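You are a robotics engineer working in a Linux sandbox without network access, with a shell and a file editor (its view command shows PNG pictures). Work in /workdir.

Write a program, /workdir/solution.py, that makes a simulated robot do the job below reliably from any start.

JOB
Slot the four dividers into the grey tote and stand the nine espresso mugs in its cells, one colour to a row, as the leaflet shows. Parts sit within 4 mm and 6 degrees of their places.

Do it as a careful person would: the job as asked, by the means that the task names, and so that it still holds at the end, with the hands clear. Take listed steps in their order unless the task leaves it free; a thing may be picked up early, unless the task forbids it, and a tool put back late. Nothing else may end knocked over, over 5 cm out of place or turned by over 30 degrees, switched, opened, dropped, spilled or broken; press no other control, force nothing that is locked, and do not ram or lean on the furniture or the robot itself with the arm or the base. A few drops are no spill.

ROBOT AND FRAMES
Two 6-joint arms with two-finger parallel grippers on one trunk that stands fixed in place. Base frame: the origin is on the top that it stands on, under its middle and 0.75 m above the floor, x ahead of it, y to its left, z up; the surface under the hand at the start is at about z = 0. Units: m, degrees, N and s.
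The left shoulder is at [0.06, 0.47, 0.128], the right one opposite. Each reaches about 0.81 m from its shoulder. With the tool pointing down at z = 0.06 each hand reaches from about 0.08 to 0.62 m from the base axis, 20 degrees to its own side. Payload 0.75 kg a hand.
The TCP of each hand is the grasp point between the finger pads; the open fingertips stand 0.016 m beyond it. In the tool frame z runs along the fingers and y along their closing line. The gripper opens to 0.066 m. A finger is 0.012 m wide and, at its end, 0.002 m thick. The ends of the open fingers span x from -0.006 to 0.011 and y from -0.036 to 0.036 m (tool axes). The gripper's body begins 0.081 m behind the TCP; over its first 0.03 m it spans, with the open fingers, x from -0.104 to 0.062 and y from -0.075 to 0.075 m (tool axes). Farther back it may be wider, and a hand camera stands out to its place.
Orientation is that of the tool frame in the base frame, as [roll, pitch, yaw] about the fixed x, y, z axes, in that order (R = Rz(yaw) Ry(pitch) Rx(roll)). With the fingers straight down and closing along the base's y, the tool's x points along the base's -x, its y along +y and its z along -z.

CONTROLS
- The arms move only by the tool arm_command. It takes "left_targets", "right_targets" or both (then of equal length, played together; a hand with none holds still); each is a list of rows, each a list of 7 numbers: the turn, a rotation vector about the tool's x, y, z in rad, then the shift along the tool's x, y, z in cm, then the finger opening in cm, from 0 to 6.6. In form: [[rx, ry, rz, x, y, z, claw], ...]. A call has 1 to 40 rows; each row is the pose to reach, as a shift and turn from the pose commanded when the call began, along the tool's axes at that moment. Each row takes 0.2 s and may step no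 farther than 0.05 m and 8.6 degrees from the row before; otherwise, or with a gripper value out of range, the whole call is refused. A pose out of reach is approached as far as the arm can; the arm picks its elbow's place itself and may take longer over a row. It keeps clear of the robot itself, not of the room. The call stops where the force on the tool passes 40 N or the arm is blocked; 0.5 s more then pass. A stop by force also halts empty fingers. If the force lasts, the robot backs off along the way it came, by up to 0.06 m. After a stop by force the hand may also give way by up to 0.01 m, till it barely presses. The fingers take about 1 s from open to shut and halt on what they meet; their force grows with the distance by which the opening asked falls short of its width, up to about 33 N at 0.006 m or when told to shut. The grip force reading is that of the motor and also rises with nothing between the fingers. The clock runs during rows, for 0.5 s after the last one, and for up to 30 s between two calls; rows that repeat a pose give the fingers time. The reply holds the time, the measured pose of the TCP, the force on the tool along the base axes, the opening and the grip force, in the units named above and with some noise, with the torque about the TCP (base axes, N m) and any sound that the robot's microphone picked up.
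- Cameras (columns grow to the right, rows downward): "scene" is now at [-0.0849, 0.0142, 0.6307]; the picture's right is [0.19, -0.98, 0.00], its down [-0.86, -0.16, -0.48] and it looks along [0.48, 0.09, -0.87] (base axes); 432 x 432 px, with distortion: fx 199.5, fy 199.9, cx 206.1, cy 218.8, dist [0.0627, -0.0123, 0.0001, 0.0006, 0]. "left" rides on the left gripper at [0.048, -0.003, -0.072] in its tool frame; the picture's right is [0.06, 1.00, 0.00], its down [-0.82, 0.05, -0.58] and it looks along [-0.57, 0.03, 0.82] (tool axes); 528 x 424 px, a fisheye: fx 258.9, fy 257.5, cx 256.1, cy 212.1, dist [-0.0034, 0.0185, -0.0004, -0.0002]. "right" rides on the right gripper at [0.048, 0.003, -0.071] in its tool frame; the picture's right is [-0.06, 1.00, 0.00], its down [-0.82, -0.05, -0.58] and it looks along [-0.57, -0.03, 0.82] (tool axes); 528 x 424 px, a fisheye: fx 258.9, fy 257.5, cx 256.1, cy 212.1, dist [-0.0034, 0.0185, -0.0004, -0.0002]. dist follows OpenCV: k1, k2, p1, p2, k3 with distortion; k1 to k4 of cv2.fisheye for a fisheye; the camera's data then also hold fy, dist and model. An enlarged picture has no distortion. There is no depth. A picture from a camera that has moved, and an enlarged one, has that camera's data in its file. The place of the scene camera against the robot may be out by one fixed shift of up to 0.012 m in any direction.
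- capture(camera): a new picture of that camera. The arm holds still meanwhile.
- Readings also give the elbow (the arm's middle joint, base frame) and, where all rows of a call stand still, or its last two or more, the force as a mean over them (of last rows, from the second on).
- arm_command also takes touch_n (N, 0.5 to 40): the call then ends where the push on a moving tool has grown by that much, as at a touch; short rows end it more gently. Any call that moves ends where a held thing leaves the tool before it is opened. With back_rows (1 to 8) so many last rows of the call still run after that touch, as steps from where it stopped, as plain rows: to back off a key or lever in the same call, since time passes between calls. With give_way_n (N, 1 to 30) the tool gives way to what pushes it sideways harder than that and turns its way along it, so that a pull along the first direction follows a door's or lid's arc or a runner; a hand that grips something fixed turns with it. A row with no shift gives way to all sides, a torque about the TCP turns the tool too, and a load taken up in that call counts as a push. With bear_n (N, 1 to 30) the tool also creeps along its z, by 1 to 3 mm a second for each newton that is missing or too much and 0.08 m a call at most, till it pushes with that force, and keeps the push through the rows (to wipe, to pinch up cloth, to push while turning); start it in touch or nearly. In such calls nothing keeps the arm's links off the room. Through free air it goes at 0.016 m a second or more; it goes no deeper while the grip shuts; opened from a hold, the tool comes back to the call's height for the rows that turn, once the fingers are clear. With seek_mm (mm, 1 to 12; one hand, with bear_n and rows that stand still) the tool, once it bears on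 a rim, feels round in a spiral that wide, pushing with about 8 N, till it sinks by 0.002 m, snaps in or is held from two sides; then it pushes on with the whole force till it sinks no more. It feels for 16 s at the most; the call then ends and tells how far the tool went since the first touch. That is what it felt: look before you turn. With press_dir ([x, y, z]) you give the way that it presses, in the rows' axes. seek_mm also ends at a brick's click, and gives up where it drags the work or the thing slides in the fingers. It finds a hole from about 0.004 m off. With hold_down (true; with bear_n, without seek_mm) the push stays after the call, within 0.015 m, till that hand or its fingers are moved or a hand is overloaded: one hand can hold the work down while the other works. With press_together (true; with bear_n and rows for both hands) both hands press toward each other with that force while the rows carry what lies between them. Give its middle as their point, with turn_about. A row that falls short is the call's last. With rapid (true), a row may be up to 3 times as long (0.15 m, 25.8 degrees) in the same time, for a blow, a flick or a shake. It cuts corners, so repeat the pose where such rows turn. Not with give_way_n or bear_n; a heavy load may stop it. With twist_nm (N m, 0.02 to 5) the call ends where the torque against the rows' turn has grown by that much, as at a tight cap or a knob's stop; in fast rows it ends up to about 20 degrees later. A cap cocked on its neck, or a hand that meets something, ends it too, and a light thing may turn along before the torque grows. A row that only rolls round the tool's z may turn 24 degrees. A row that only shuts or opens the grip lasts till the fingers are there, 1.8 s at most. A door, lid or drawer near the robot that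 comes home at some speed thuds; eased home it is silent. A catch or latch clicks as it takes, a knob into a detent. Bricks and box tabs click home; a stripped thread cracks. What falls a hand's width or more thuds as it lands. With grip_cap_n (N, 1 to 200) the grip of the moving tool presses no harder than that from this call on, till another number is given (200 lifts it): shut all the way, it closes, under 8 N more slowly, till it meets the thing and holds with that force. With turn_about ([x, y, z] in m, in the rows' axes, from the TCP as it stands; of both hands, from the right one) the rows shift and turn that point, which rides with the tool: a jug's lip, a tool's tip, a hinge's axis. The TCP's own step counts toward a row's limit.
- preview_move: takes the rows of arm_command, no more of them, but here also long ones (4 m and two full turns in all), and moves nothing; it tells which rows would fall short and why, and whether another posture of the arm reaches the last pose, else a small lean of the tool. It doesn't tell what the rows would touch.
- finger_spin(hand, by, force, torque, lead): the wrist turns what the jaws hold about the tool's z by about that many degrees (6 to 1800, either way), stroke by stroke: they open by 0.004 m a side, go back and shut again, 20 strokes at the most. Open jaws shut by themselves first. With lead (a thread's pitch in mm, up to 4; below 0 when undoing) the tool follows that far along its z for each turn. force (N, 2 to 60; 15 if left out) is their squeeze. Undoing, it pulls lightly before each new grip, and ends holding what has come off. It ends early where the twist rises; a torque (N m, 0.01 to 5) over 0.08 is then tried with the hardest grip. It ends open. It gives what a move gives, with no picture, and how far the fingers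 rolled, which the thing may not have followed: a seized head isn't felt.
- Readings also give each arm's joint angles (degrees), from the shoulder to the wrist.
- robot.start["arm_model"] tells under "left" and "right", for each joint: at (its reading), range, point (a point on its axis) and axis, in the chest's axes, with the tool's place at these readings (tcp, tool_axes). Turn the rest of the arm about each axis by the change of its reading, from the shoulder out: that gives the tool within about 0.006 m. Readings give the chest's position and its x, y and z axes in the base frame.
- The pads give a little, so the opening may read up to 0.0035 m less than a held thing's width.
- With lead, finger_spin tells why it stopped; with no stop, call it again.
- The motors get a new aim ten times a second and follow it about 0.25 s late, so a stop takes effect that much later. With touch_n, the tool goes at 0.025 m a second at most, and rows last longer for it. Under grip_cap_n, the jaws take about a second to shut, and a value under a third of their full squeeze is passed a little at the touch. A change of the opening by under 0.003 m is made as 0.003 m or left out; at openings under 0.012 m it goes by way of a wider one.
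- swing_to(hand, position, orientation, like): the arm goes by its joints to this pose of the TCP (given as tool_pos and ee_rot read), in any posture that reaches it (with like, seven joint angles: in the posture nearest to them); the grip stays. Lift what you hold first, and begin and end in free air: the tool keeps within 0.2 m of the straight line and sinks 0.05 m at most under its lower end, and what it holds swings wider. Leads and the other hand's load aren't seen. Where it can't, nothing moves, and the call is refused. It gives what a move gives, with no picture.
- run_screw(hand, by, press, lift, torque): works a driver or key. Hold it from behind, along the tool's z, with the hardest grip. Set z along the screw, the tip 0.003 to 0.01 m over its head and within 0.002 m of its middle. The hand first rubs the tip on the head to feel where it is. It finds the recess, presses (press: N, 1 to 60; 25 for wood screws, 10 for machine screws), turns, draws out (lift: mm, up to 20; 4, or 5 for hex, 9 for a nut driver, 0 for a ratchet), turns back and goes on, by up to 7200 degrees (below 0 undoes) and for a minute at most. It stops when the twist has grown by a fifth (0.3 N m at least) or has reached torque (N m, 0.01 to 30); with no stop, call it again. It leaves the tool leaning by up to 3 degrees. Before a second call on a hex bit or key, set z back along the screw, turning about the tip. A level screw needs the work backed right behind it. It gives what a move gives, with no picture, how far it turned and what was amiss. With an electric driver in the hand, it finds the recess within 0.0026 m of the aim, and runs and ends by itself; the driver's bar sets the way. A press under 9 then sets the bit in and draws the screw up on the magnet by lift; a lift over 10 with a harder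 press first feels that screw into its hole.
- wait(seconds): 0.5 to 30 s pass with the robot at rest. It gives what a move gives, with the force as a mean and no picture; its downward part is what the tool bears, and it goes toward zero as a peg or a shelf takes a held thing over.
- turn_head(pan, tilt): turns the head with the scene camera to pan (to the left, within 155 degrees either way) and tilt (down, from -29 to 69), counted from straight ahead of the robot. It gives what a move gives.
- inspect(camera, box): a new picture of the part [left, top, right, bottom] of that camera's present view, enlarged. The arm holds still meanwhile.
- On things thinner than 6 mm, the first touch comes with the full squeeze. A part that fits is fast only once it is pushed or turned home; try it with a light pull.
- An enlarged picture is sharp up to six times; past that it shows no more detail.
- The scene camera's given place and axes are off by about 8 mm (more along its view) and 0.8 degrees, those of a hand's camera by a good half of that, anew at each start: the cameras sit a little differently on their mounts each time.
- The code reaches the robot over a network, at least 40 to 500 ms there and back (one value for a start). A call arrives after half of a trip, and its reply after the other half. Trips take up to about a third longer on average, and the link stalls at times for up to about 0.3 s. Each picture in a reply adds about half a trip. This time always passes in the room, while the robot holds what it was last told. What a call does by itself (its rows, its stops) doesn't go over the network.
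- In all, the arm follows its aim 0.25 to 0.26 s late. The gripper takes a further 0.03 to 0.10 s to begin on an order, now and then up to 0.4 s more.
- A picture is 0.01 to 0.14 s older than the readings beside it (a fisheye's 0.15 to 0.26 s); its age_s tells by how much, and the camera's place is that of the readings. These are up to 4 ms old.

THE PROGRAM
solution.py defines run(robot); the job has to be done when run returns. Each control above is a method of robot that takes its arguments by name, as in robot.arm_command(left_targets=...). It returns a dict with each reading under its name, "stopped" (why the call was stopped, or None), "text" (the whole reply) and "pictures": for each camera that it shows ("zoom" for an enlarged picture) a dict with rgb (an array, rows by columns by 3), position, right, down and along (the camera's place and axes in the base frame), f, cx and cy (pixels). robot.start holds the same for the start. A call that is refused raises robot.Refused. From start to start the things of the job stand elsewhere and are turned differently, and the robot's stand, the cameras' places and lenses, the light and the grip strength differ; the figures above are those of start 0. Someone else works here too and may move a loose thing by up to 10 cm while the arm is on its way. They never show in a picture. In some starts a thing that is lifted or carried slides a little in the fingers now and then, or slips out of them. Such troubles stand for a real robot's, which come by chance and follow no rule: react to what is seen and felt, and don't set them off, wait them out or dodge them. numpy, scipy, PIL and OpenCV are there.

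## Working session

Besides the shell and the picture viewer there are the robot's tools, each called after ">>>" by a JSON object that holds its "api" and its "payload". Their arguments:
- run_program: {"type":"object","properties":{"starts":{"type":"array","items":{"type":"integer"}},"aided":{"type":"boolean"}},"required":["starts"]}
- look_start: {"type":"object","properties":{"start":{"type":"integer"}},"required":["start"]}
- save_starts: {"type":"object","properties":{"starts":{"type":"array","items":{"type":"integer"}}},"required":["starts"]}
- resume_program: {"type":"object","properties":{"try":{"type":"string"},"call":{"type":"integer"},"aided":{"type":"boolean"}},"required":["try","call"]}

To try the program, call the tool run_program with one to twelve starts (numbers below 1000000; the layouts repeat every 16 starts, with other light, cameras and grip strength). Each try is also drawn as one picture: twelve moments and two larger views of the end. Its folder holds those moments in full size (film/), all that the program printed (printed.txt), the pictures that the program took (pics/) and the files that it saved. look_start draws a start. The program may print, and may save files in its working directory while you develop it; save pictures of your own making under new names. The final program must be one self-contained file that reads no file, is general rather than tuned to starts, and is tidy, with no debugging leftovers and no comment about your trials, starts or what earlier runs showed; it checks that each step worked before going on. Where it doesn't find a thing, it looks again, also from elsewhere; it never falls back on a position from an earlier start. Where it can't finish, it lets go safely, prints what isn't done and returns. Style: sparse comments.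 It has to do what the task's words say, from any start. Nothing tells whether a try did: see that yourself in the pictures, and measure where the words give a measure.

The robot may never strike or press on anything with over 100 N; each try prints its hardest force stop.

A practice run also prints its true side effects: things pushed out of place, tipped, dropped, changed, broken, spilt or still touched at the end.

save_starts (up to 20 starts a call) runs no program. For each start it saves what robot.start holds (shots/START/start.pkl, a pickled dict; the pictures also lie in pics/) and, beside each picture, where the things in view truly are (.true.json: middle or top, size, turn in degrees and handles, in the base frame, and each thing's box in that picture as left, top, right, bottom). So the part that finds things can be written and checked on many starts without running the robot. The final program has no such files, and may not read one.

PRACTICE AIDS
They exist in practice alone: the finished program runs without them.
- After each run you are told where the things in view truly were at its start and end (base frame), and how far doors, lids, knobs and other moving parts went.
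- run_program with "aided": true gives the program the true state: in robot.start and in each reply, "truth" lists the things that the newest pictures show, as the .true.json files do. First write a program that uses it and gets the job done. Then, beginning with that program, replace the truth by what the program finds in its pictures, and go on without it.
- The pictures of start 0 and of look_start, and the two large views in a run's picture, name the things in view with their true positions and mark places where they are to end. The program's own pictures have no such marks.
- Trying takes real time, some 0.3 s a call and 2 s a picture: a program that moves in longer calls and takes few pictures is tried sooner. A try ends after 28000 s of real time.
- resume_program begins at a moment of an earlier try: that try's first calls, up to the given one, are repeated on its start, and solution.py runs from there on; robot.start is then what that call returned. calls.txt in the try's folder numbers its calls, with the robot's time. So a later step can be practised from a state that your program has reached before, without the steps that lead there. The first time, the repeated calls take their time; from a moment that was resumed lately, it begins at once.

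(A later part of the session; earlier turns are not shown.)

```bash
cd /workdir && ls && wc -l src/*.py && cat src/a_core.py src/b_fit.py
```

```text
__pycache__
dev
pics
runs
shots
solution.py
src
start0
tmp
   94 src/a_core.py
  195 src/b_fit.py
  170 src/c_shapes.py
  124 src/c_spot.py
  257 src/d_arm.py
  201 src/e_world.py
  459 src/f_job.py
 1500 total
"""Slots four dividers into the tote, then stands nine mugs in its cells."""
import cv2
import numpy as np
from scipy.spatial.transform import Rotation

X, Y, Z = np.eye(3)
DEG = np.pi / 180

# Tote frame: origin under its middle, x along the long side, y towards the blue row.
TOTE = np.array([.245, .227, .056])
WALL, FLOOR = .004, .0055
PITCH = np.array([.080, .074])
ROWS = (('blue', 1), ('yellow', 0), ('red', -1))
MUG_OFFSET, HANDLE_TURN = np.array([-.0038, -.0031]), 39.5 * DEG

# Divider frame: origin at the middle of its top edge, x along it.
LENGTH = {'long': .235, 'short': .217}
BOARD_T, BOARD_H, RACK_TOP = .003, .046, .051

# Mug frame: origin at the middle of its rim, x towards the handle.
MUG_R, MUG_H = .028, .060


def rot(v):
    return cv2.Rodrigues(np.array(v, float))[0]


def rotvec(R):
    return Rotation.from_matrix(R).as_rotvec()


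def pose(p=(0, 0, 0), R=np.eye(3)):
    T = np.eye(4)
    T[:3, :3], T[:3, 3] = R, p
    return T


def flat(x, y, z, yaw=0.):
    return pose((x, y, z), rot(Z * yaw))


def inv(T):
    return pose(-T[:3, :3].T @ T[:3, 3], T[:3, :3].T)


def apply(T, P):
    return np.asarray(P) @ T[:3, :3].T + T[:3, 3]


def nudged(T, twist):
    return pose(T[:3, 3] + twist[:3], rot(twist[3:]) @ T[:3, :3])


def raised(T, dz):
    return pose(T[:3, 3] + Z * dz, T[:3, :3])


def gap(A, B):
    """The shift and turn, in base axes, that take pose A to pose B."""
    return np.r_[B[:3, 3] - A[:3, 3], rotvec(B[:3, :3] @ A[:3, :3].T)]


def yaw_of(T):
    return np.arctan2(T[1, 0], T[0, 0])


def wrap(a, period=2 * np.pi):
    return (a + period / 2) % period - period / 2


def norm(v):
    return np.linalg.norm(v, axis=-1)


def unit(v):
    return v / np.maximum(norm(v), 1e-12)[..., None]


def lattice(low, high, counts=(2, 2, 2)):
    ticks = [np.linspace(*span) for span in zip(low, high, counts)]
    return np.stack(np.meshgrid(*ticks), -1).reshape(-1, 3)


def outside_box(P, low, high):
    d = np.maximum(np.asarray(low) - P, P - high)
    return norm(np.maximum(d, 0)) + np.minimum(d.max(-1), 0)


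def spread(shift, turn, axes=np.eye(3)):
    """Square root of a pose covariance from deviations (m, degrees) along the given axes."""
    s = np.r_[np.broadcast_to(shift, 3), np.broadcast_to(turn, 3) * DEG]
    return (np.kron(np.eye(2), axes) * s)[:, s > 0]


class Body:
    """A pose to be fitted: a guess and the square root of its covariance."""

    def __init__(self, T, root=np.zeros((6, 0)), shape=None):
        self.shape = shape
        self.reset(T, root)

    def reset(self, T, root=np.zeros((6, 0))):
        self.T, self.guess, self.root = T.copy(), T.copy(), root
        self.cov = root @ root.T
        return self


class View(Body):
    """A picture and the pose of the camera that took it."""

    def __init__(self, pic):
        axes = Rotation.from_matrix(np.array([pic['right'], pic['down'], pic['along']]).T)
        super().__init__(pose(pic['position'], axes.as_matrix()))
        self.told = self.T.copy()
        self.rgb = np.asarray(pic['rgb'])
        self.log = np.log(cv2.GaussianBlur(self.rgb.astype(np.float32), (0, 0), .6) + 12)
        self.focal = np.array([pic['f'], pic.get('fy', pic['f'])])
        self.centre = np.array([pic['cx'], pic['cy']]) - .5
        self.fisheye = pic.get('model') == 'fisheye'
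        self.dist = np.asarray(pic.get('dist', np.zeros(5)))
        h, w = self.rgb.shape[:2]
        self.free = np.zeros((h, w), np.uint8)
        self.free[2:-2, 2:-2] = 1
        if self.fisheye:
            v, u = np.mgrid[:h, :w]
            self.free[np.hypot(u - self.centre[0], v - self.centre[1]) > 1.06 * self.focal[0]] = 0

    def lens(self, C):
        k = self.dist
        if self.fisheye:
            r = np.maximum(norm(C[..., :2]), 1e-9)
            t = np.minimum(np.arctan2(r, C[..., 2]), 1.7)
            xy = C[..., :2] * (t * np.polyval([*k[::-1], 1], t * t) / r)[..., None]
        else:
            xy = C[..., :2] / np.maximum(C[..., 2:], 1e-3)
            r2 = np.minimum((xy ** 2).sum(-1, keepdims=True), 4)
            xy = xy * (1 + k[0] * r2 + k[1] * r2 ** 2 + 2 * (xy @ k[[3, 2]])[..., None]) + r2 * k[[3, 2]]
        return xy * self.focal + self.centre

    def project(self, P):
        return self.lens(apply(inv(self.T), P))

    def sample(self, image, uv):
        m = np.clip(uv, -9, 9999).astype(np.float32).reshape(-1, uv.shape[-2], 2)
        out = cv2.remap(image, m, None, cv2.INTER_LINEAR)
        return out.reshape(uv.shape[:-1] + image.shape[2:])

    def block(self, corners, margin):
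        """Marks the picture of a convex solid as hidden."""
        C = apply(inv(self.T), corners)
        t = np.linspace(0, 1, 9)[:, None, None, None]
        C = (C[None, :, None] * t + C[None, None] * (1 - t)).reshape(-1, 3)
        C = C[C[:, 2] > .003]
        if len(C):
            hull = cv2.convexHull(np.clip(self.lens(C), -5000, 5000).astype(np.int32))
            cv2.fillConvexPoly(self.free, hull, 0)
            cv2.polylines(self.free, [hull], True, 0, 2 * margin)


# Cues: how log red, green and blue change on leaving a shape across its outline.
BLUISH = np.array([1., 0, -1])
BROWNISH = -BLUISH
BRIGHT = -np.ones(3) / 3
WHITISH = np.array([0, -.3, -.7])
DARK = -BRIGHT
ANY = np.zeros(3)


def edge(P, along, out, cue, radius=0., weight=1.):
    """Edge samples as rows: point, direction, outward side, cue, rounding radius, weight."""
    rows = np.empty((len(P), 14))
    rows[:, :3], rows[:, 3:6], rows[:, 6:9], rows[:, 9:12] = P, along, out, cue
    rows[:, 12], rows[:, 13] = radius, weight
    return rows


def line(a, b, out, cue, radius=0., weight=1., step=.006):
    a, b = np.asarray(a, float), np.asarray(b, float)
    n = max(2, int(norm(b - a) / step))
    return edge(a + (b - a) * (np.arange(n)[:, None] + .5) / n, unit(b - a), out, cue, radius, weight)


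def behind_box(eye, P, low, high):
    d = eye - P
    d[np.abs(d) < 1e-9] = 1e-9
    a, b = (np.asarray(low) - P) / d, (np.asarray(high) - P) / d
    enter, leave = np.minimum(a, b).max(1), np.maximum(a, b).min(1)
    return (enter < leave) & (leave > .003 / norm(d)) & (enter < 1)


class Matches:
    """Image edges found across the outline of one body in one view."""

    def __init__(self, view, body, others, reach):
        self.view, self.body = view, body
        eye = view.T[:3, 3]
        E = body.shape.edges(apply(inv(body.T), eye))
        P, R = apply(body.T, E[:, :3]), body.T[:3, :3]
        along, ray = E[:, 3:6] @ R.T, unit(P - eye)
        side = unit(np.cross(along, ray))
        side *= np.sign((side * (E[:, 6:9] @ R.T)).sum(1))[:, None]
        P = P + side * E[:, 12:13]
        uv = view.project(P)
        keep = view.sample(view.free, uv) > 0
        keep &= ((P - eye) @ view.T[:3, 2] > .01) & (norm(np.cross(along, ray)) > .2)
        for other in others:
            if other is not body:
                back = inv(other.T)
                keep &= ~other.shape.hides(apply(back, eye), apply(back, P))
        P, E, uv, along, side = (a[keep] for a in (P, E, uv, along, side))
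        self.count, self.P, self.uv, self.weight = len(P), P, uv, E[:, 13]
        if not self.count:
            return
        D = np.stack([(view.project(P + 1e-5 * a) - uv) / 1e-5 for a in np.eye(3)], -1)
        tangent = unit(np.einsum('nij,nj->ni', D, along))
        normal = tangent[:, ::-1] * [1, -1]
        normal *= np.sign(np.einsum('ni,nij,nj->n', normal, D, side))[:, None]
        g = np.einsum('ni,nij->nj', normal, D)
        self.normal = normal
        self.jac = {body: np.c_[g, np.cross(P - body.T[:3, 3], g)] @ body.root,
                    view: -np.c_[g, np.cross(P - eye, g)] @ view.root}
        self.noise = np.hypot(.45, .00025 * norm(g))
        sway = np.sqrt(sum((j ** 2).sum(1) for j in self.jac.values()))
        span = int(np.clip(reach * sway.max() + 4 * self.noise.max(), 5, 70))
        steps = np.arange(-span - 2, span + 3)
        grid = uv[:, None] + steps[:, None] * normal[:, None]
        profile = sum(view.sample(view.log, grid + k * tangent[:, None]) for k in (-1.5, 0, 1.5)) / 3
        slope = profile[:, 2:] - profile[:, :-2]
        cue = E[:, 9:12]
        slope = np.where(cue.any(1)[:, None], np.einsum('nsc,nc->ns', slope, cue), norm(slope) / 1.7)
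        a, b, c = slope[:, :-2], slope[:, 1:-1], slope[:, 2:]
        peak = (b > a) & (b >= c) & (b > .02) & (view.sample(view.free, grid[:, 2:-2]) > 0)
        score = np.where(peak, b * b / (b * b + .08 ** 2), 0)
        place = steps[2:-2] + (a - c) / np.minimum(2 * (a - 2 * b + c), -1e-9) * peak
        best = np.argsort(-score, 1)[:, :6]
        self.score, self.place = np.take_along_axis(score, best, 1), np.take_along_axis(place, best, 1)


def align(pairs, others=(), starts=60):
    """Fits the poses of views and bodies to image edges; gives each pair's (share matched, samples)."""
    movers = list(dict.fromkeys(b for pair in pairs for b in pair))
    cuts = np.cumsum([0] + [b.root.shape[1] for b in movers])
    part = {b: slice(i, j) for b, i, j in zip(movers, cuts, cuts[1:])}
    solids = list(dict.fromkeys([body for _, body in pairs] + list(others)))
    n, rng = cuts[-1], np.random.default_rng(0)
    z = np.zeros(n)
    result = {pair: (0., 0) for pair in pairs}
    for b in movers:
        b.T = b.guess.copy()
    for reach, tries in ((3., starts), (.5, starts // 3), (0, 1), (0, 1)):
        found = [m for m in (Matches(*pair, solids, reach) for pair in pairs) if m.count]
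        if not found:
            break
        J = np.zeros((sum(m.count for m in found), n))
        ends = np.cumsum([0] + [m.count for m in found])
        for m, i, j in zip(found, ends, ends[1:]):
            for b, block in m.jac.items():
                J[i:j, part[b]] = block
        place, score, noise, weight = (np.concatenate([getattr(m, k) for m in found])
                                       for k in ('place', 'score', 'noise', 'weight'))
        dz = rng.normal(size=(tries * 12, n)) * reach / 3
        dz[0] = 0

        def fitness(dz, blur):
            r = place - (dz @ J.T)[..., None]
            w = score * np.exp(-.5 * (r / blur[:, None]) ** 2)
            return w.max(2) @ weight - ((z + dz) ** 2).sum(1), r, w

        wide = reach * norm(J) / 10
        dz = dz[np.argsort(-fitness(dz, 2 * noise + wide)[0])[:tries]] if tries > 1 else dz[:1]
        for k in (1, 1, .7, .5, .35, .2, .1, 0, 0):
            blur = 1.5 * noise + k * (wide + noise)
            _, r, w = fitness(dz, blur)
            w *= (weight / blur ** 2)[:, None] / (w.sum(2, keepdims=True) + .15)
            H = (J.T * w.sum(2)[:, None]) @ J + np.eye(n)
            dz = dz + np.linalg.solve(H, ((w * r).sum(2) @ J - z - dz)[..., None])[..., 0]
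        value, _, w = fitness(dz, 1.5 * noise)
        k = np.argmax(value)
        z = z + dz[k]
        cov = np.linalg.inv(H[k])
        for b in movers:
            b.T = nudged(b.guess, b.root @ z[part[b]])
            b.cov = b.root @ cov[part[b], part[b]] @ b.root.T
        result = {pair: (0., 0) for pair in pairs}
        for m, i, j in zip(found, ends, ends[1:]):
            result[m.view, m.body] = (np.average(w[k, i:j].max(1), weights=m.weight), m.count)
    return result
```

```bash
cd /workdir && cat src/c_shapes.py src/c_spot.py
```

```text
class ToteShape:
    ROUND = .0015

    def edges(self, eye):
        rows = []
        for axis, across in ((0, 1), (1, 0)):
            half = np.eye(3)[across] * (TOTE[across] / 2 - .007)
            for out in np.eye(3)[axis] * [[1], [-1]]:
                mid = out * (TOTE[axis] / 2 - self.ROUND)
                if eye @ out < TOTE[axis] / 2:
                    mid, side = mid + Z * (TOTE[2] - self.ROUND), out + Z
                else:
                    mid, side = mid + Z * self.ROUND, out - Z
                rows.append(line(mid - half, mid + half, side, BLUISH, self.ROUND))
        return np.vstack(rows)

    def walls(self):
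        for axis in (0, 1):
            for sign in (1, -1):
                low, high = TOTE * [-.5, -.5, 0], TOTE * [.5, .5, 1]
                low[axis], high[axis] = sorted((sign * TOTE[axis] / 2, sign * (TOTE[axis] / 2 - WALL)))
                yield low, high

    def hides(self, eye, P):
        return np.any([behind_box(eye, P, *wall) for wall in self.walls()], 0)

    def distance(self, P):
        return np.min([outside_box(P, *wall) for wall in self.walls()], 0)


class BoardShape:
    CHAMFER, NOTCH = .003, .002

    def __init__(self, kind):
        self.kind, self.half = kind, LENGTH[kind] / 2
        self.notch = PITCH[0 if kind == 'long' else 1] / 2
        self.cue = np.array([-1.3, 0, .7]) if kind == 'long' else BRIGHT
        self.box = (-self.half, -BOARD_T / 2, -BOARD_H), (self.half, BOARD_T / 2, 0)
        self.hull = lattice(*self.box, (12, 1, 2)) * [1, 0, 1]

    def edges(self, eye):
        near = Y * np.copysign(BOARD_T / 2, eye[1])
        end, mouth, low = self.half - self.CHAMFER, self.NOTCH + self.CHAMFER, -Z * BOARD_H
        whole = [(-end, end)]
        parts = [(-end, -self.notch - mouth), (mouth - self.notch, self.notch - mouth), (self.notch + mouth, end)]
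        top, bottom = (parts, whole) if self.kind == 'long' else (whole, parts)
        facing, astride = abs(eye[1]) / norm(eye) > .12, abs(eye[1]) < BOARD_T / 2
        rows = [line(X * a - near, X * b - near, -near, self.cue, step=.004) for a, b in top]
        if facing or astride:
            rows += [line(X * a + near, X * b + near, near, self.cue, weight=.5, step=.004) for a, b in top]
        if not astride:
            rows += [line(X * a + near + low, X * b + near + low, near - Z * .001, ANY if facing else self.cue,
                          weight=.6) for a, b in bottom]
        for s in (1, -1):
            tip, drop = s * X * self.half - Z * self.CHAMFER, low + 2 * Z * self.CHAMFER
            if facing:
                p = tip + (-near if s * eye[0] > self.half else near)
                rows.append(line(p, p + drop, s * X, ANY, step=.003))
                z = (-.005, -.021) if self.kind == 'long' else (-.025, -.041)
                for t in (1, -1):
                    p = X * (s * self.notch + t * self.NOTCH)
                    p = p + (-near if t * (p[0] - eye[0]) > 0 else near)
                    rows.append(line(p + Z * z[0], p + Z * z[1], -t * X, ANY, step=.004, weight=.6))
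            else:
                if s * eye[0] > self.half + .02:
                    rows += [line(tip + d, tip + d + drop, d, self.cue, step=.004) for d in (near, -near)]
                    tip = tip + drop
                rows.append(line(tip - near / 2, tip + near / 2, s * X - Z * (s * eye[0] > self.half + .02) * 2,
                                 self.cue, weight=2))
        return np.vstack(rows)

    def hides(self, eye, P):
        return behind_box(eye, P, *self.box)

    def distance(self, P):
        return outside_box(P, *self.box)


def ring(n):
    a = (np.arange(n) + .5) * 2 * np.pi / n
    return np.c_[np.cos(a), np.sin(a), 0 * a]


class MugShape:
    INNER, OUTER, LIP, FOOT = .023, .028, .001, .027
    HANDLE_AT, HANDLE_SIZE, HANDLE_R = np.array([.0308, 0, -.0295]), np.array([.0115, 0, .017]), .003

    hull = np.vstack([ring(8) * MUG_R, ring(8) * MUG_R - Z * MUG_H, [.045, 0, -.04]])

    def __init__(self, handle=True):
        self.handle = handle

    def handle_line(self, n):
        a = np.linspace(-.9, 1.25, n)[:, None]
        return (self.HANDLE_AT + (X * np.cos(a) + Z * np.sin(a)) * self.HANDLE_SIZE,
                unit((Z * np.cos(a) - X * np.sin(a)) * self.HANDLE_SIZE))

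    def edges(self, eye):
        out = ring(40)
        along = np.cross(Z, out)
        rows = [edge(out * self.INNER - Z * self.LIP, along, -out, BRIGHT),
                edge(out * self.OUTER - Z * self.LIP, along, out, BRIGHT, weight=.7)]
        foot = (out @ eye > MUG_R + .004) & (out[:, 0] < .9)
        rows.append(edge(out[foot] * self.FOOT - Z * MUG_H, along[foot], out[foot], ANY, weight=.4))
        if self.handle:
            P, along = self.handle_line(12)
            seen = ~self.hides(eye, P, .002)
            side = np.cross(along, eye - P)[seen]
            rows += [edge(P[seen], along[seen], s * side, WHITISH, self.HANDLE_R) for s in (1, -1)]
        return np.vstack(rows)

    def hides(self, eye, P, margin=.0005):
        d = eye - P
        dz = np.where(np.abs(d[:, 2]) < 1e-9, 1e-9, d[:, 2])
        t = np.sort(np.clip((np.array([[-MUG_H], [0]]) - P[:, 2]) / dz, 0, 1), 0)
        closest = np.clip(-(P * d)[:, :2].sum(1) / np.maximum((d[:, :2] ** 2).sum(1), 1e-12), *t)
        return (t[1] > t[0]) & (norm((P + d * closest[:, None])[:, :2]) < MUG_R + margin)

    def distance(self, P):
        body = outside_box(np.c_[norm(P[:, :2]), P[:, 2]], (-MUG_R, -MUG_H), (MUG_R, 0))
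        return np.minimum(body, outside_box(P, (0, -.004, -.05), (.046, .004, -.009)))


class LeafletShape:
    """The leaning sheet; origin at the middle of its foot, x away from the reader."""
    HALF, TOP = .21, np.array([.153, 0, .265])

    def edges(self, eye):
        a, b = Y * self.HALF, -Y * self.HALF
        return np.vstack([line(a, b, -self.TOP, WHITISH, step=.015),
                          line(a + self.TOP, b + self.TOP, self.TOP, BRIGHT, step=.015, weight=.5)]
                         + [line(p, p + self.TOP, p, BRIGHT, step=.008) for p in (a, b)])

    def hides(self, eye, P):
        return np.zeros(len(P), bool)

    def distance(self, P):
        face = P @ unit(np.cross(self.TOP, Y))
        return np.maximum(face, outside_box(P, (0, -self.HALF, 0), (.2, self.HALF, self.TOP[2]))) - .004


class FingerShape:
    """Outline of both fingers in the tool frame, as the hand camera sees it."""
    LINES = (((9.1, 1.5, 14), (17.6, 18.4, -27), X, .002), ((4.2, 0, 16), (-2.6, 0, 16), Z - Y, .001),
             ((-2.1, 0, 13), (-19.3, 4.2, -42), -X - Y, .003))
    TIP = [[9.5, 0, 16], [9.5, 1.5, 16], [-2.5, 0, 16], [-2.5, 1.5, 16], [-23, 4, -53], [-23, 24, -53],
           [21, 24, -42], [21, 4, -42]]
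    ROOT = [[x, y, z] for x, z in ((27, -45), (26, -57), (21, -72), (-23, -53), (-23, -81)) for y in (4, 25)]

    def __init__(self, opening):
        self.opening = opening

    def place(self, mm, sign):
        return (np.array(mm) / 1000 + Y * self.opening / 2) * [1, sign, 1]

    def edges(self, eye):
        return np.vstack([line(self.place(a, s), self.place(b, s), out * [1, s, 1], DARK, step=step)
                          for a, b, out, step in self.LINES for s in (1, -1)])

    def solids(self):
        return [self.place(part, s) for part in (self.TIP, self.ROOT) for s in (1, -1)]

    def cloud(self):
        mm = []
        for z in (16, 12, 8, 4, 0, -6, -12, -20, -30, -42, -57, -72):
            up = min(16 - z, 62)
            mm += [(x, y, z) for x in np.linspace(-3 - .3 * up, 9.5 + .2 * up, 3) for y in (0, 2 + .39 * up)]
        return np.vstack([self.place(mm, s) for s in (1, -1)])


def plan_of(view, z, centre, half, step):
    """The log picture resampled on a level square, with its points and which of them are in view."""
    ticks = np.arange(-half, half + step / 2, step)
    P = np.stack(np.broadcast_arrays(centre[0] + ticks[:, None], centre[1] + ticks, z), -1)
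    uv = view.project(P)
    seen = (view.sample(view.free, uv) > 0) & ((P - view.T[:3, 3]) @ view.T[:3, 2] > .01)
    return view.sample(view.log, uv), P, seen


def peaks(score, floor, radius, limit):
    top = cv2.dilate(score.astype(np.float32), np.ones((2 * radius + 1,) * 2, np.uint8))
    found, kept = np.argwhere((score.astype(np.float32) >= top) & (score > floor)), []
    for at in sorted(map(tuple, found), key=lambda k: -score[k]):
        if len(kept) < limit and all(np.abs(np.subtract(at, k)).max() > radius for k in kept):
            kept.append(at)
    return kept


def spot_outline(view, shape, centre, half, yaws, limit=6):
    """Rough poses of a large shape on the table, best first, from its blurred outline."""
    step = .008
    scale = view.focal[0] / norm(np.r_[centre[:2], 0] - view.T[:3, 3])
    blur = max(1., .6 * step * scale)
    soft = cv2.GaussianBlur(view.log, (0, 0), blur)
    slopes = [np.gradient(soft, axis=a) * 2.5 * blur * view.free[..., None] for a in (1, 0)]
    ticks = np.arange(-half, half + step / 2, step)
    shifts = np.stack(np.broadcast_arrays(ticks[:, None], ticks, 0.), -1)
    scores = []
    for yaw in yaws:
        T = flat(*centre[:2], 0, yaw)
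        E = shape.edges(apply(inv(T), view.T[:3, 3]))
        E = E[::max(1, len(E) // 45)]
        P = apply(T, E[:, :3])
        uv = view.project(P)
        normal = unit(view.project(P + E[:, 3:6] @ T[:3, :3].T * 1e-4) - uv)[:, ::-1] * [1, -1]
        normal *= np.sign((normal * (view.project(P + E[:, 6:9] @ T[:3, :3].T * 1e-4) - uv)).sum(1))[:, None]
        uv = view.project(shifts[:, :, None] + P)
        slope = sum((view.sample(s, uv) * (E[:, 9:12] * n[:, None])).sum(-1) for s, n in zip(slopes, normal.T))
        slope = np.maximum(slope, 0)
        scores.append((slope / (slope + .15)) @ E[:, 13] / E[:, 13].sum())
    scores = np.array(scores)
    found = [(scores[(k, *at)], flat(*(centre[:2] + shifts[at][:2]), 0, yaws[k]))
             for k in range(len(yaws)) for at in peaks(scores[k], .2, 3, 2)]
    return [T for _, T in sorted(found, key=lambda f: -f[0])[:limit]]


def mug_colour(log):
    """Which mug colour most of these log pixels have, if any."""
    rg, gb = log[..., 0] - log[..., 1], log[..., 1] - log[..., 2]
    votes = {'blue': rg + gb < -.35, 'red': (rg > .5) & (gb < .5 * rg), 'yellow': (gb > .6) & (gb > 1.6 * rg)}
    best = max(votes, key=lambda c: votes[c].mean())
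    return best if votes[best].mean() > .45 else None


def spot_mugs(view, centre, half, z=MUG_H):
    """Rough rim centres and colours of upright mugs: white rings round a coloured inside."""
    step = .002
    log, P, seen = plan_of(view, z, centre, half, step)
    white = log.min(2)
    wide = cv2.dilate(white, np.ones((2, 2), np.uint8))
    total, count = np.zeros(white.shape), np.zeros(white.shape)
    for d in ring(20)[:, :2] / step:
        rim, inside = (tuple(-np.round(d * r).astype(int)) for r in (.0255, .017))
        ok = np.roll(seen, rim, (0, 1)) & np.roll(seen, inside, (0, 1))
        total += ok * np.clip((np.roll(wide, rim, (0, 1)) - np.roll(white, inside, (0, 1))) / .9, -1, 1)
        count += ok
    found = []
    for at in peaks(cv2.GaussianBlur(total / np.maximum(count, 15), (0, 0), .7), .55, 12, 30):
        uv = view.project(P[at] + np.vstack([ring(16) * r for r in (.008, .013, .018)]))
        colour = mug_colour(view.sample(view.log, uv))
        if colour:
            found.append((P[at], colour))
    return found


def handle_votes(view, mug, others):
    """Evidence for each of 90 turns of the handle about the mug's axis: a pale line, darker on both sides."""
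    shape, eye = mug.shape, view.T[:3, 3]
    P, along = shape.handle_line(10)
    turns = np.array([mug.T[:3, :3] @ rot(Z * a) for a in np.arange(90) * 4 * DEG])
    P = (np.einsum('aij,nj->ani', turns, P) + mug.T[:3, 3]).reshape(-1, 3)
    side = unit(np.cross(np.einsum('aij,nj->ani', turns, along).reshape(-1, 3), eye - P)) * .0058
    uv = [view.project(P + k * side) for k in (0, 1, -1)]
    mid, a, b = (view.sample(view.log, u) for u in uv)
    seen = np.all([view.sample(view.free, u) > 0 for u in uv], 0)
    for other in dict.fromkeys([mug, *others]):
        back = inv(other.T)
        seen &= ~other.shape.hides(apply(back, eye), apply(back, P))
    pale = np.clip(1.5 - np.ptp(mid, axis=1) / .4, 0, 1)
    ridge = [np.clip((mid - flank).mean(1) / .25, 0, 1) for flank in (a, b)]
    return (seen * (pale * (.15 + .85 * ridge[0] * ridge[1]) - .25)).reshape(90, -1).sum(1)


def board_kind(view, T):
    """'long' for a brown top edge, 'short' for a white one, told against the ground round it."""
    along = np.linspace(-.09, .09, 25)[:, None] * X
    top = np.median(view.sample(view.log, view.project(apply(T, along))), 0)
    return 'long' if top[0] - top[2] > .38 else 'short'


def spot_boards(view, centre, half, z=RACK_TOP):
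    """Rough poses of dividers standing on edge: pale lines of their length."""
    step = .001
    log, P, seen = plan_of(view, z, centre, half, step)
    red, n = np.ascontiguousarray(log[..., 0]), len(log)
    found = []
    for angle in np.arange(-90, 90, 1.5):
        M = cv2.getRotationMatrix2D((n / 2 - .5, n / 2 - .5), -angle, 1)
        turned = cv2.blur(cv2.warpAffine(red, M, (n, n)), (1, 5))
        ok = cv2.warpAffine(seen.astype(np.float32), M, (n, n)) > .99
        ok &= np.roll(ok, 4, 1) & np.roll(ok, -4, 1)
        ridge = np.clip((turned - np.maximum(np.roll(turned, 4, 1), np.roll(turned, -4, 1))) / .1, 0, 1) * ok
        ridge = cv2.dilate(ridge, np.ones((1, 3), np.uint8))
        score = 1.6 * cv2.blur(ridge, (1, 222), borderType=0) - .6 * cv2.blur(ridge, (1, 270), borderType=0) * 1.2
        for row, col in peaks(cv2.GaussianBlur(score, (0, 0), 1), .35, 12, 6):
            v, u = cv2.invertAffineTransform(M) @ [col, row, 1]
            found.append((score[row, col], flat(*(P[0, 0, :2] + np.array([u, v]) * step), z, angle * DEG)))
    kept = []
    for _, T in sorted(found, key=lambda f: -f[0]):
        if all(abs(apply(inv(K), T[:3, 3])[1]) > .012 or norm(K[:3, 3] - T[:3, 3]) > .2 for K in kept):
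            kept.append(T)
    return kept[:10]
```

```bash
cd /workdir && cat src/d_arm.py src/e_world.py
```

```text
OPEN = .066
HAND = (((-.04, -.075, -.125), (.04, .075, -.081)), ((-.104, -.035, -.16), (0, .035, -.081)),
        ((0, -.025, -.11), (.068, .025, -.062)))


class Trouble(Exception):
    """A step that did not work out."""


def downward(heading, lean=0.):
    """Tool axes with x towards the heading and the fingers leaning that way from straight down."""
    return rot(Z * heading) @ rot(X * np.pi) @ rot(Y * lean)


def eased(n):
    """Shares of a move, slowing towards the end."""
    t = np.arange(1, int(n) + 1) / int(n)
    return t + t * t - t ** 3


class Arm:
    """One arm, with a running estimate of how its true pose differs from its readings."""
    JOINTS = [0, 1, 3, 4, 5, 6]
    OFFSET, BASE, SAG, LOCAL, MOUNT = slice(0, 6), slice(6, 12), 12, slice(13, 19), slice(19, 25)
    DOUBT = np.r_[np.array([1, 1, 1.5, 2, 2, 2.5]) * DEG, .013, .013, .003, np.array([.3, .3, 1.1, .3]) * DEG,
                  [.001] * 3, [.2 * DEG] * 3, .004, .003, .005, [.35 * DEG] * 3]

    def __init__(self, robot, side):
        self.robot, self.side = robot, side
        start = robot.start
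        model, chest = start['arm_model'][side], Z * start['chest position'][2]
        self.zero = np.radians(model['at'])[self.JOINTS]
        self.limits = np.radians(model['range'])[self.JOINTS]
        self.points = np.array(model['point'])[self.JOINTS] + chest
        self.axes = unit(np.array(model['axis'])[self.JOINTS])
        self.home = pose(model['tcp'] + chest, Rotation.from_matrix(np.array(model['tool_axes']).T).as_matrix())
        self.shoulder = self.points[1]
        self.error, self.cov = np.zeros(25), np.diag(self.DOUBT ** 2)
        # Where each joint rests against its command after turning down (row 0) or up (row 1).
        self.lag = np.radians([[.15, 1.7, .95, .25, .3, .3], [-.15, .3, .05, -.2, -.3, -.25]])
        self.push = np.zeros(6)
        self.q = self.zero
        self.read(start)
        self.command, self.opening = self.reading, self.width
        self.mount = inv(self.reading) @ View(start['pictures'][side]).told
        self.synced = False
        self.load, self.held = None, np.eye(4)

    def chain(self, q):
        T, axes, points = np.eye(4), [], []
        for axis, point, angle in zip(self.axes, self.points, q - self.zero):
            axes.append(T[:3, :3] @ axis)
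            points.append(apply(T, point))
            R = rot(axis * angle)
            T = T @ pose(point - R @ point, R)
        T = T @ self.home
        return T, np.vstack([np.cross(axes, T[:3, 3] - np.array(points)).T, np.transpose(axes)]), np.array(points)

    def model(self, q):
        """True tool pose at these readings, and its derivative by the error terms."""
        e = self.error
        load = np.sin(q[1]) + .5 * np.sin(q[1] + q[2]) - .9
        T, J, _ = self.chain(q + e[self.OFFSET] + np.eye(6)[1] * load * e[self.SAG])
        base = np.eye(6)
        base[:3, 3:] = np.cross(np.eye(3), T[:3, 3]).T
        T = nudged(T, base @ e[self.BASE] + e[self.LOCAL])
        return T, np.c_[J, base, J[:, 1] * load, np.eye(6), np.zeros((6, 6))]

    @property
    def tool(self):
        return self.model(self.q)[0]

    @property
    def camera(self):
        return nudged(self.mount, self.error[self.MOUNT])

    def solve(self, goal, q, forward=None):
        """Joint readings for a pose, or None where it is out of reach."""
        q = np.array(q, float)
        for _ in range(25):
            T, J = (forward or self.model)(q)[:2]
            miss, J = gap(T, goal), J[:, :6]
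            if np.abs(miss).max() < 2e-5:
                return q
            step = np.linalg.solve(J.T @ J + 1e-6 * np.eye(6), J.T @ miss)
            q += step * min(1, .4 / np.abs(step).max())
        return None

    def posture(self, goal, margin=4 * DEG):
        """The elbow-up posture for a pose, or None where it is out of reach or near a joint's limit."""
        out = goal[:3, 3] - .2 * goal[:3, 2] - self.shoulder - self.error[self.BASE][:3]
        if norm(out) > .615:
            return None
        q = np.array([np.arctan2(out[1], out[0]) * self.axes[0, 2], 0, 90 * DEG, 0, 90 * DEG, 0])
        T, J, _ = self.chain(q)
        q[5] = wrap(yaw_of(goal) - yaw_of(T)) * np.sign(J[5, 5])
        q = self.solve(goal, q)
        if q is None:
            return None
        q[5] = wrap(q[5])
        fits = (q > self.limits[:, 0] + margin).all() and (q < self.limits[:, 1] - margin).all()
        return q if fits and q[2] > 28 * DEG else None

    def read(self, reply):
        side, before = self.side, self.q
        axes = Rotation.from_euler('xyz', reply[side + '_ee_rot'], degrees=True).as_matrix()
        self.reading = pose(reply[side + '_tool_pos'], axes)
        self.width = reply[side + '_grip_width']
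        rough = np.radians(reply[side + '_joint angles'])[self.JOINTS]
        q = self.solve(self.reading, rough, self.chain)
        self.q = rough if q is None or np.abs(q - rough).max() > 2 * DEG else q
        keep = np.exp(-norm(self.q - before) / .8)
        fade = np.ones(25)
        fade[self.LOCAL] = keep
        self.error = self.error * fade
        self.cov = self.cov * np.outer(fade, fade) + np.diag((1 - fade ** 2) * self.DOUBT ** 2)

    def resync(self):
        """Sets the commanded pose outright, since rows only count from it."""
        T = self.chain(self.q - self.lag.mean(0))[0]
        angles = np.insert(np.degrees(self.q), 2, 0)
        try:
            self.read(self.robot.swing_to(
                hand=self.side, position=T[:3, 3].tolist(), like=angles.tolist(),
                orientation=Rotation.from_matrix(T[:3, :3]).as_euler('xyz', degrees=True).tolist()))
        except self.robot.Refused:
            return
        self.command, self.synced, self.push = T, True, np.zeros(6)

    def rows(self, poses):
        steps = [inv(self.command) @ T for T in poses]
        return [[*rotvec(D[:3, :3]).tolist(), *(D[:3, 3] * 100).tolist(), self.opening * 100] for D in steps]

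    def send(self, poses, **options):
        for i in range(0, len(poses), 16):
            part = poses[i:i + 16]
            reply = self.robot.arm_command(**{self.side + '_targets': self.rows(part)}, **options)
            self.command = part[-1]
            self.read(reply)
            if reply['stopped'] or 'short' in reply['text']:
                self.command, self.synced = self.chain(self.q - self.lag.mean(0))[0], False
                raise Trouble(f"{self.side} arm: {reply['stopped'] or 'fell short'}")

    def follow(self, path, hold=2, learn=True):
        """Moves through joint readings, leading each joint by the lag that its friction causes."""
        poses, start, last = [], self.q, self.q
        for q in path:
            self.push = np.where(np.abs(q - last) > 1e-6, np.clip(self.push + (q - last) / (.04 * DEG), -1, 1), 0)
            aim = q - self.lag.mean(0) - self.push * (self.lag[1] - self.lag[0]) / 2
            T, before = self.chain(aim)[0], poses[-1] if poses else self.command
            d = gap(before, T)
            n = int(max(norm(d[:3]) / .045, norm(d[3:]) / (8.3 * DEG))) + 1
            poses += [nudged(before, d * k / n) for k in range(1, n + 1)]
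            last = q
        self.send(poses + poses[-1:] * hold)
        if learn:
            lag = np.clip(self.q - aim, self.lag.min(0) - .6 * DEG, self.lag.max(0) + .6 * DEG)
            for j in np.flatnonzero(np.abs(self.push) == 1):
                side = int(self.push[j] > 0)
                self.lag[side, j] += (.3 if abs(last[j] - start[j]) > 8 * DEG else .6) * (lag[j] - self.lag[side, j])

    def trace(self, poses):
        path = [self.q]
        for T in poses:
            path.append(self.solve(T, path[-1]))
            if path[-1] is None:
                raise Trouble(f'{self.side} arm: out of reach')
        return path[1:]

    def line(self, goal, step=.02, **options):
        """Moves the tool along a straight line, slowing towards the end."""
        start = self.tool
        d = gap(start, goal)
        shares = eased(max(norm(d[:3]) / step, norm(d[3:]) / (6 * DEG)) + 2)
        self.follow(self.trace([nudged(start, d * t) for t in shares]), **options)

    def approach(self, goal):
        """Comes to a pose from a little above, with a run-up in every joint so that none sticks short."""
        q = self.solve(goal, self.q)
        above = None if q is None else self.solve(raised(goal, .02), q)
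        if above is None:
            raise Trouble(f'{self.side} arm: out of reach')
        run = q - above
        run = np.where(np.abs(run) > .8 * DEG, run, .8 * DEG * np.sign(run))
        self.follow([self.q + (q - run - self.q) * t for t in eased(4 + norm(q - run - self.q) / (4 * DEG))],
                    hold=0, learn=False)
        self.follow([q - run * (1 - t) for t in eased(5)])

    def links(self, q):
        """Points along the upper arm, forearm and wrist."""
        T, _, joints = self.chain(q)
        corners = [joints[1], joints[2], joints[4], T[:3, 3] - .15 * T[:3, 2]]
        return [np.linspace(a, b, n) + self.error[self.BASE][:3] for a, b, n in zip(corners, corners[1:], (6, 6, 2))]

    def cloud(self, q, opening=None, carried=True):
        """Points and radii that cover the arm and what it holds."""
        T = self.model(q)[0]
        parts = [(apply(T, FingerShape(opening or self.width).cloud()), 0),
                 (apply(T, np.vstack([lattice(*box, (3, 3, 2)) for box in HAND])), .008),
                 (np.vstack(self.links(q)), .05)]
        if self.load and carried:
            parts.append((apply(T @ self.held, self.load.shape.hull), 0))
        return np.vstack([P for P, _ in parts]), np.concatenate([np.full(len(P), r) for P, r in parts])

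    def solids(self):
        """Convex solids that cover the arm in a picture."""
        T, cube = self.tool, lattice([-1] * 3, [1] * 3)
        hand = FingerShape(self.width).solids() + [lattice(*box) for box in HAND]
        return ([apply(T, P) for P in hand] + [self.shoulder + cube * [.05, .05, .04] - Z * .06]
                + [np.vstack([P[0] + .038 * cube, P[-1] + .038 * cube]) for P in self.links(self.q)])

    def grip(self, opening):
        self.opening = opening
        self.send([self.command])
        self.send([self.command] * 2)

    def look(self):
        """A picture from the hand camera, with its expected pose and the fingers masked."""
        view = View(self.robot.capture(camera=self.side)['pictures'][self.side])
        q = self.solve(view.told @ inv(self.mount), self.q, self.chain)
        self.q = self.q if q is None else q
        tool, A = self.model(self.q)
        T = tool @ self.camera
        A[:3] += np.cross(A[3:].T, T[:3, 3] - tool[:3, 3]).T
        A[:, self.MOUNT] = np.kron(np.eye(2), tool[:3, :3])
        noise = spread(.0003, .08)
        view.reset(T, np.linalg.cholesky(A @ self.cov @ A.T + noise @ noise.T))
        view.slope = A
        for solid in FingerShape(self.width).solids():
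            view.block(apply(tool, solid), 4)
        return view

    def learn(self, view):
        """Takes a fitted camera pose into the error estimate."""
        before = view.root @ view.root.T
        gain = self.cov @ view.slope.T @ np.linalg.inv(before)
        self.error = self.error + gain @ gap(view.guess, view.T)
        self.cov = self.cov - gain @ (before - view.cov) @ gain.T

    def doubt_place(self):
        self.cov[self.LOCAL, self.LOCAL] += np.diag(self.DOUBT[self.LOCAL] ** 2)

    def find_mount(self):
        """Finds where the camera sits on the hand from the outline of the open fingers."""
        self.read(self.robot.wait(seconds=1))
        view = View(self.robot.capture(camera=self.side)['pictures'][self.side])
        self.mount = inv(self.reading) @ view.told
        view.reset(self.mount, np.diag(self.DOUBT[self.MOUNT]))
        fingers = Body(np.eye(4), shape=FingerShape(OPEN))
        if align([(view, fingers)], starts=120)[view, fingers][0] < .65:
            return False
        view.slope = np.eye(25)[self.MOUNT]
        view.cov = view.cov + np.diag([.0003] * 3 + [0] * 3) ** 2
        self.learn(view)
        return True


class Part(Body):
    """A mug or a divider; seat is its pose in the tote once it stands there."""

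    def __init__(self, T, kind):
        self.kind, self.seat, self.board = kind, None, kind in LENGTH
        super().__init__(T, shape=BoardShape(kind) if self.board else MugShape())

    def loosen(self, shift, turn):
        return self.reset(self.T, spread(shift, turn, self.T[:3, :3]))


def surprise(body):
    """Squared distance of a fitted pose from its guess, in deviations."""
    return (np.linalg.lstsq(body.root, gap(body.guess, body.T), rcond=None)[0] ** 2).sum()


def apart(A, B, points):
    """How far these points of a thing lie apart in two of its poses."""
    return norm(apply(A, points) - apply(B, points)).max()


class World:
    """The things on the table, as the cameras have last shown them."""
    TILES = [np.array([x, y, 0]) for y in (.07, .39, -.25) for x in (.48, .13)]
    RIM = lattice(TOTE * [-.5, -.5, 1], TOTE * [.5, .5, 1], (2, 2, 1))

    def __init__(self, robot, arms):
        self.robot, self.arms = robot, arms
        self.scene = View(robot.start['pictures']['scene'])
        self.tote = self.leaflet = None
        self.parts = []

    def things(self, *but):
        return [b for b in (self.tote, self.leaflet, *self.parts) if b and b not in but]

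    def loose(self, kind):
        return [p for p in self.parts if p.kind == kind and p.seat is None]

    def in_tote(self, point, margin=0.):
        return (np.abs(apply(inv(self.tote.T), point)[:2]) < TOTE[:2] / 2 + margin).all()

    def clearance(self, arm, q, opening=None, but=None):
        """The least distance from the arm, and what it holds, to anything else."""
        P, radius = arm.cloud(q, opening)
        hand = P[radius < .05]
        post = np.c_[P[:, 0] + .15 * P[:, 2], P[:, 1]]
        gaps = [P[:, 2], .75 - P[:, 0], norm(post) - np.where(P[:, 2] < .05, .055, .04)]
        gaps += [b.shape.distance(apply(inv(b.T), P)) for b in self.things(but, arm.load)]
        base = outside_box(np.c_[norm(hand[:, :2] - arm.shoulder[:2]), hand[:, 2]], (-1, -1), (.065, .17))
        return min((np.min(gaps, 0) - radius).min(), base.min())

    def zoom(self, centre, half):
        """An enlarged scene picture of a square on the table, with the arms masked."""
        uv = self.scene.project(np.r_[centre[:2], 0] + lattice((-half, -half, 0), (half, half, .07)))
        size = np.array(self.scene.rgb.shape[1::-1])
        side = min(np.ptp(uv, axis=0).max(), size.min() - 1)
        low = np.clip((uv.min(0) + uv.max(0) - side) / 2, 0, size - 1 - side)
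        reply = self.robot.inspect(camera='scene', box=[int(v) for v in (*low, *(low + side))])
        return self.masked(View(reply['pictures']['zoom']).reset(self.scene.T), self.arms)

    def masked(self, view, arms):
        for arm in arms:
            for solid in arm.solids():
                view.block(solid, 4)
        return view

    def look(self, arm):
        return self.masked(arm.look(), [a for a in self.arms if a is not arm])

    def best_outline(self, view, shape, centre, half, yaws, root):
        found = [(0., None)]
        for T in spot_outline(view, shape, centre, half, yaws):
            body = Body(T, spread([.008, .008, 0], [0, 0, 3]), shape)
            view.reset(self.scene.T, root)
            share, count = align([(view, body)], self.things(self.tote), 30)[view, body]
            found.append((share * min(1, count / 50), body))
        return max(found, key=lambda f: f[0])

    def find_tote(self):
        """Finds the tote, and from its known size corrects the scene camera's height and tilt."""
        for pan in (None, 0, 20, -20):
            if pan is not None:
                self.robot.turn_head(pan=pan, tilt=55)
                self.scene = View(self.robot.capture(camera='scene')['pictures']['scene'])
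            root = spread([.008, .008, .018], .8, self.scene.T[:3, :3])
            centre, yaws = np.array([.33, 0]), np.arange(-135, 45, 5) * DEG
            share, tote = self.best_outline(self.zoom(centre, .36), ToteShape(), centre, .26, yaws, root)
            if share < .5:
                continue
            view = self.zoom(tote.T[:3, 3], .17).reset(self.scene.T, root)
            tote.reset(tote.T, spread([.01, .01, 0], [0, 0, 2]))
            if align([(view, tote)], starts=200)[view, tote][0] > .6:
                self.scene.reset(view.T)
                self.tote = tote.reset(tote.T)
                return
        raise Trouble('the tote is not to be seen')

    def find_leaflet(self):
        view = self.masked(View(self.robot.capture(camera='scene')['pictures']['scene']).reset(self.scene.T), self.arms)
        share, leaflet = self.best_outline(view, LeafletShape(), np.array([.52, 0]), .2,
                                           np.arange(-24, 25, 4) * DEG, spread(.002, .2))
        if share > .45:
            self.leaflet = leaflet

    def tote_at_rest(self, view=None):
        """Measures the tote anew and tells whether it is where it last was."""
        tote, before = self.tote, self.tote.T
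        view = view or self.zoom(before[:3, 3], .16)
        tote.reset(before, spread([.003, .003, 0], [0, 0, 1]))
        share, count = align([(view, tote)], self.things(), 30)[view, tote]
        if share < .6 or count < 25:
            yaws = yaw_of(before) + np.arange(-30, 31, 5) * DEG
            parts, self.parts = self.parts, [a.load for a in self.arms if a.load]
            share, found = self.best_outline(self.zoom(before[:3, 3], .28), tote.shape, before[:2, 3], .13, yaws,
                                             np.zeros((6, 0)))
            self.parts = parts
            if share < .4:
                tote.reset(before)
                raise Trouble('lost sight of the tote')
            tote.T = found.T
        still = apart(tote.T, before, self.RIM) < .0015
        tote.reset(before if still else tote.T)
        for part in self.parts:
            if part.seat is not None:
                part.reset(tote.T @ part.seat)
        if not still:
            for arm in self.arms:
                arm.doubt_place()
        return still

    def await_tote(self):
        for _ in range(12):
            if self.tote_at_rest():
                return
            self.robot.wait(seconds=1)
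        raise Trouble('the tote does not come to rest')

    def turn_handle(self, view, mug):
        votes = handle_votes(view, mug, self.things())
        votes = sum(np.roll(votes, k) * np.exp(-.5 * (k / 1.2) ** 2) for k in range(-3, 4)) / 3
        unseen = sum(np.roll(votes, k) for k in range(-10, 11)) / 200
        best = np.argmax(votes + unseen + .02 * np.cos(np.arange(90) * 4 * DEG))
        mug.reset(mug.T @ flat(0, 0, 0, best * 4 * DEG))
        return votes[best] > 1.2

    def find_mugs(self, view, centre, half):
        """Renews the loose mugs within a square of this view."""
        def inside(p):
            return np.abs(p[:2] - centre[:2]).max() < half

        fixed, found = view.root, []
        view.reset(view.T)
        for point, colour in spot_mugs(view, centre, half + .06):
            mug = Part(flat(*point[:2], MUG_H + FLOOR * self.in_tote(point)), colour)
            mug.shape = MugShape(handle=False)
            if align([(view, mug.loosen([.003, .003, 0], 0))], starts=10)[view, mug][0] > .35:
                found.append(mug)
        for mug in found:
            for old in self.parts:
                if not old.board and norm((old.T - mug.T)[:2, 3]) < .04:
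                    mug.seat = old.seat
                    mug.T[:3, :3] = old.T[:3, :3]
        found = [m for m in found if m.seat is None and (inside(m.T[:3, 3]) or inside_margin(m, centre, half))]
        self.parts = found + [p for p in self.parts if p.board or p.seat is not None or not (
            inside(p.T[:3, 3]) and view.sample(view.free, view.project(p.T[None, :3, 3]))[0]
            or any(norm((p.T - m.T)[:2, 3]) < .04 for m in found))]
        for mug in found:
            mug.shape = MugShape()
            self.turn_handle(view, mug)
        view.reset(view.T, fixed)

    def find_boards(self, view, centre, half):
        """Renews the dividers that stand outside the tote."""
        found = []
        for T in spot_boards(view, centre, half):
            if not self.in_tote(T[:3, 3], .008):
                found.append(Part(T, board_kind(view, T)))
        fixed, kept = view.root, []
        view.reset(view.T)
        for board in found:
            share, count = align([(view, board.loosen([.008, .002, 0], [0, 0, 1]))], [self.tote], 30)[view, board]
            if share > .4 and count > 40:
                kept.append(board)
        view.reset(view.T, fixed)
        if kept:
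            self.parts = kept + [p for p in self.parts if not p.board or p.seat is not None]

    def survey(self, boards):
        self.await_tote()
        self.find_leaflet()
        for centre in self.TILES:
            self.find_mugs(self.zoom(centre, .21), centre, .18)
        if boards:
            centre = self.tote.T[:3, 3] - Y * .23
            self.find_boards(self.zoom(centre, .2), centre, .21)


def inside_margin(mug, centre, half):
    return np.abs(mug.T[:2, 3] - centre[:2]).max() < half + .015
```

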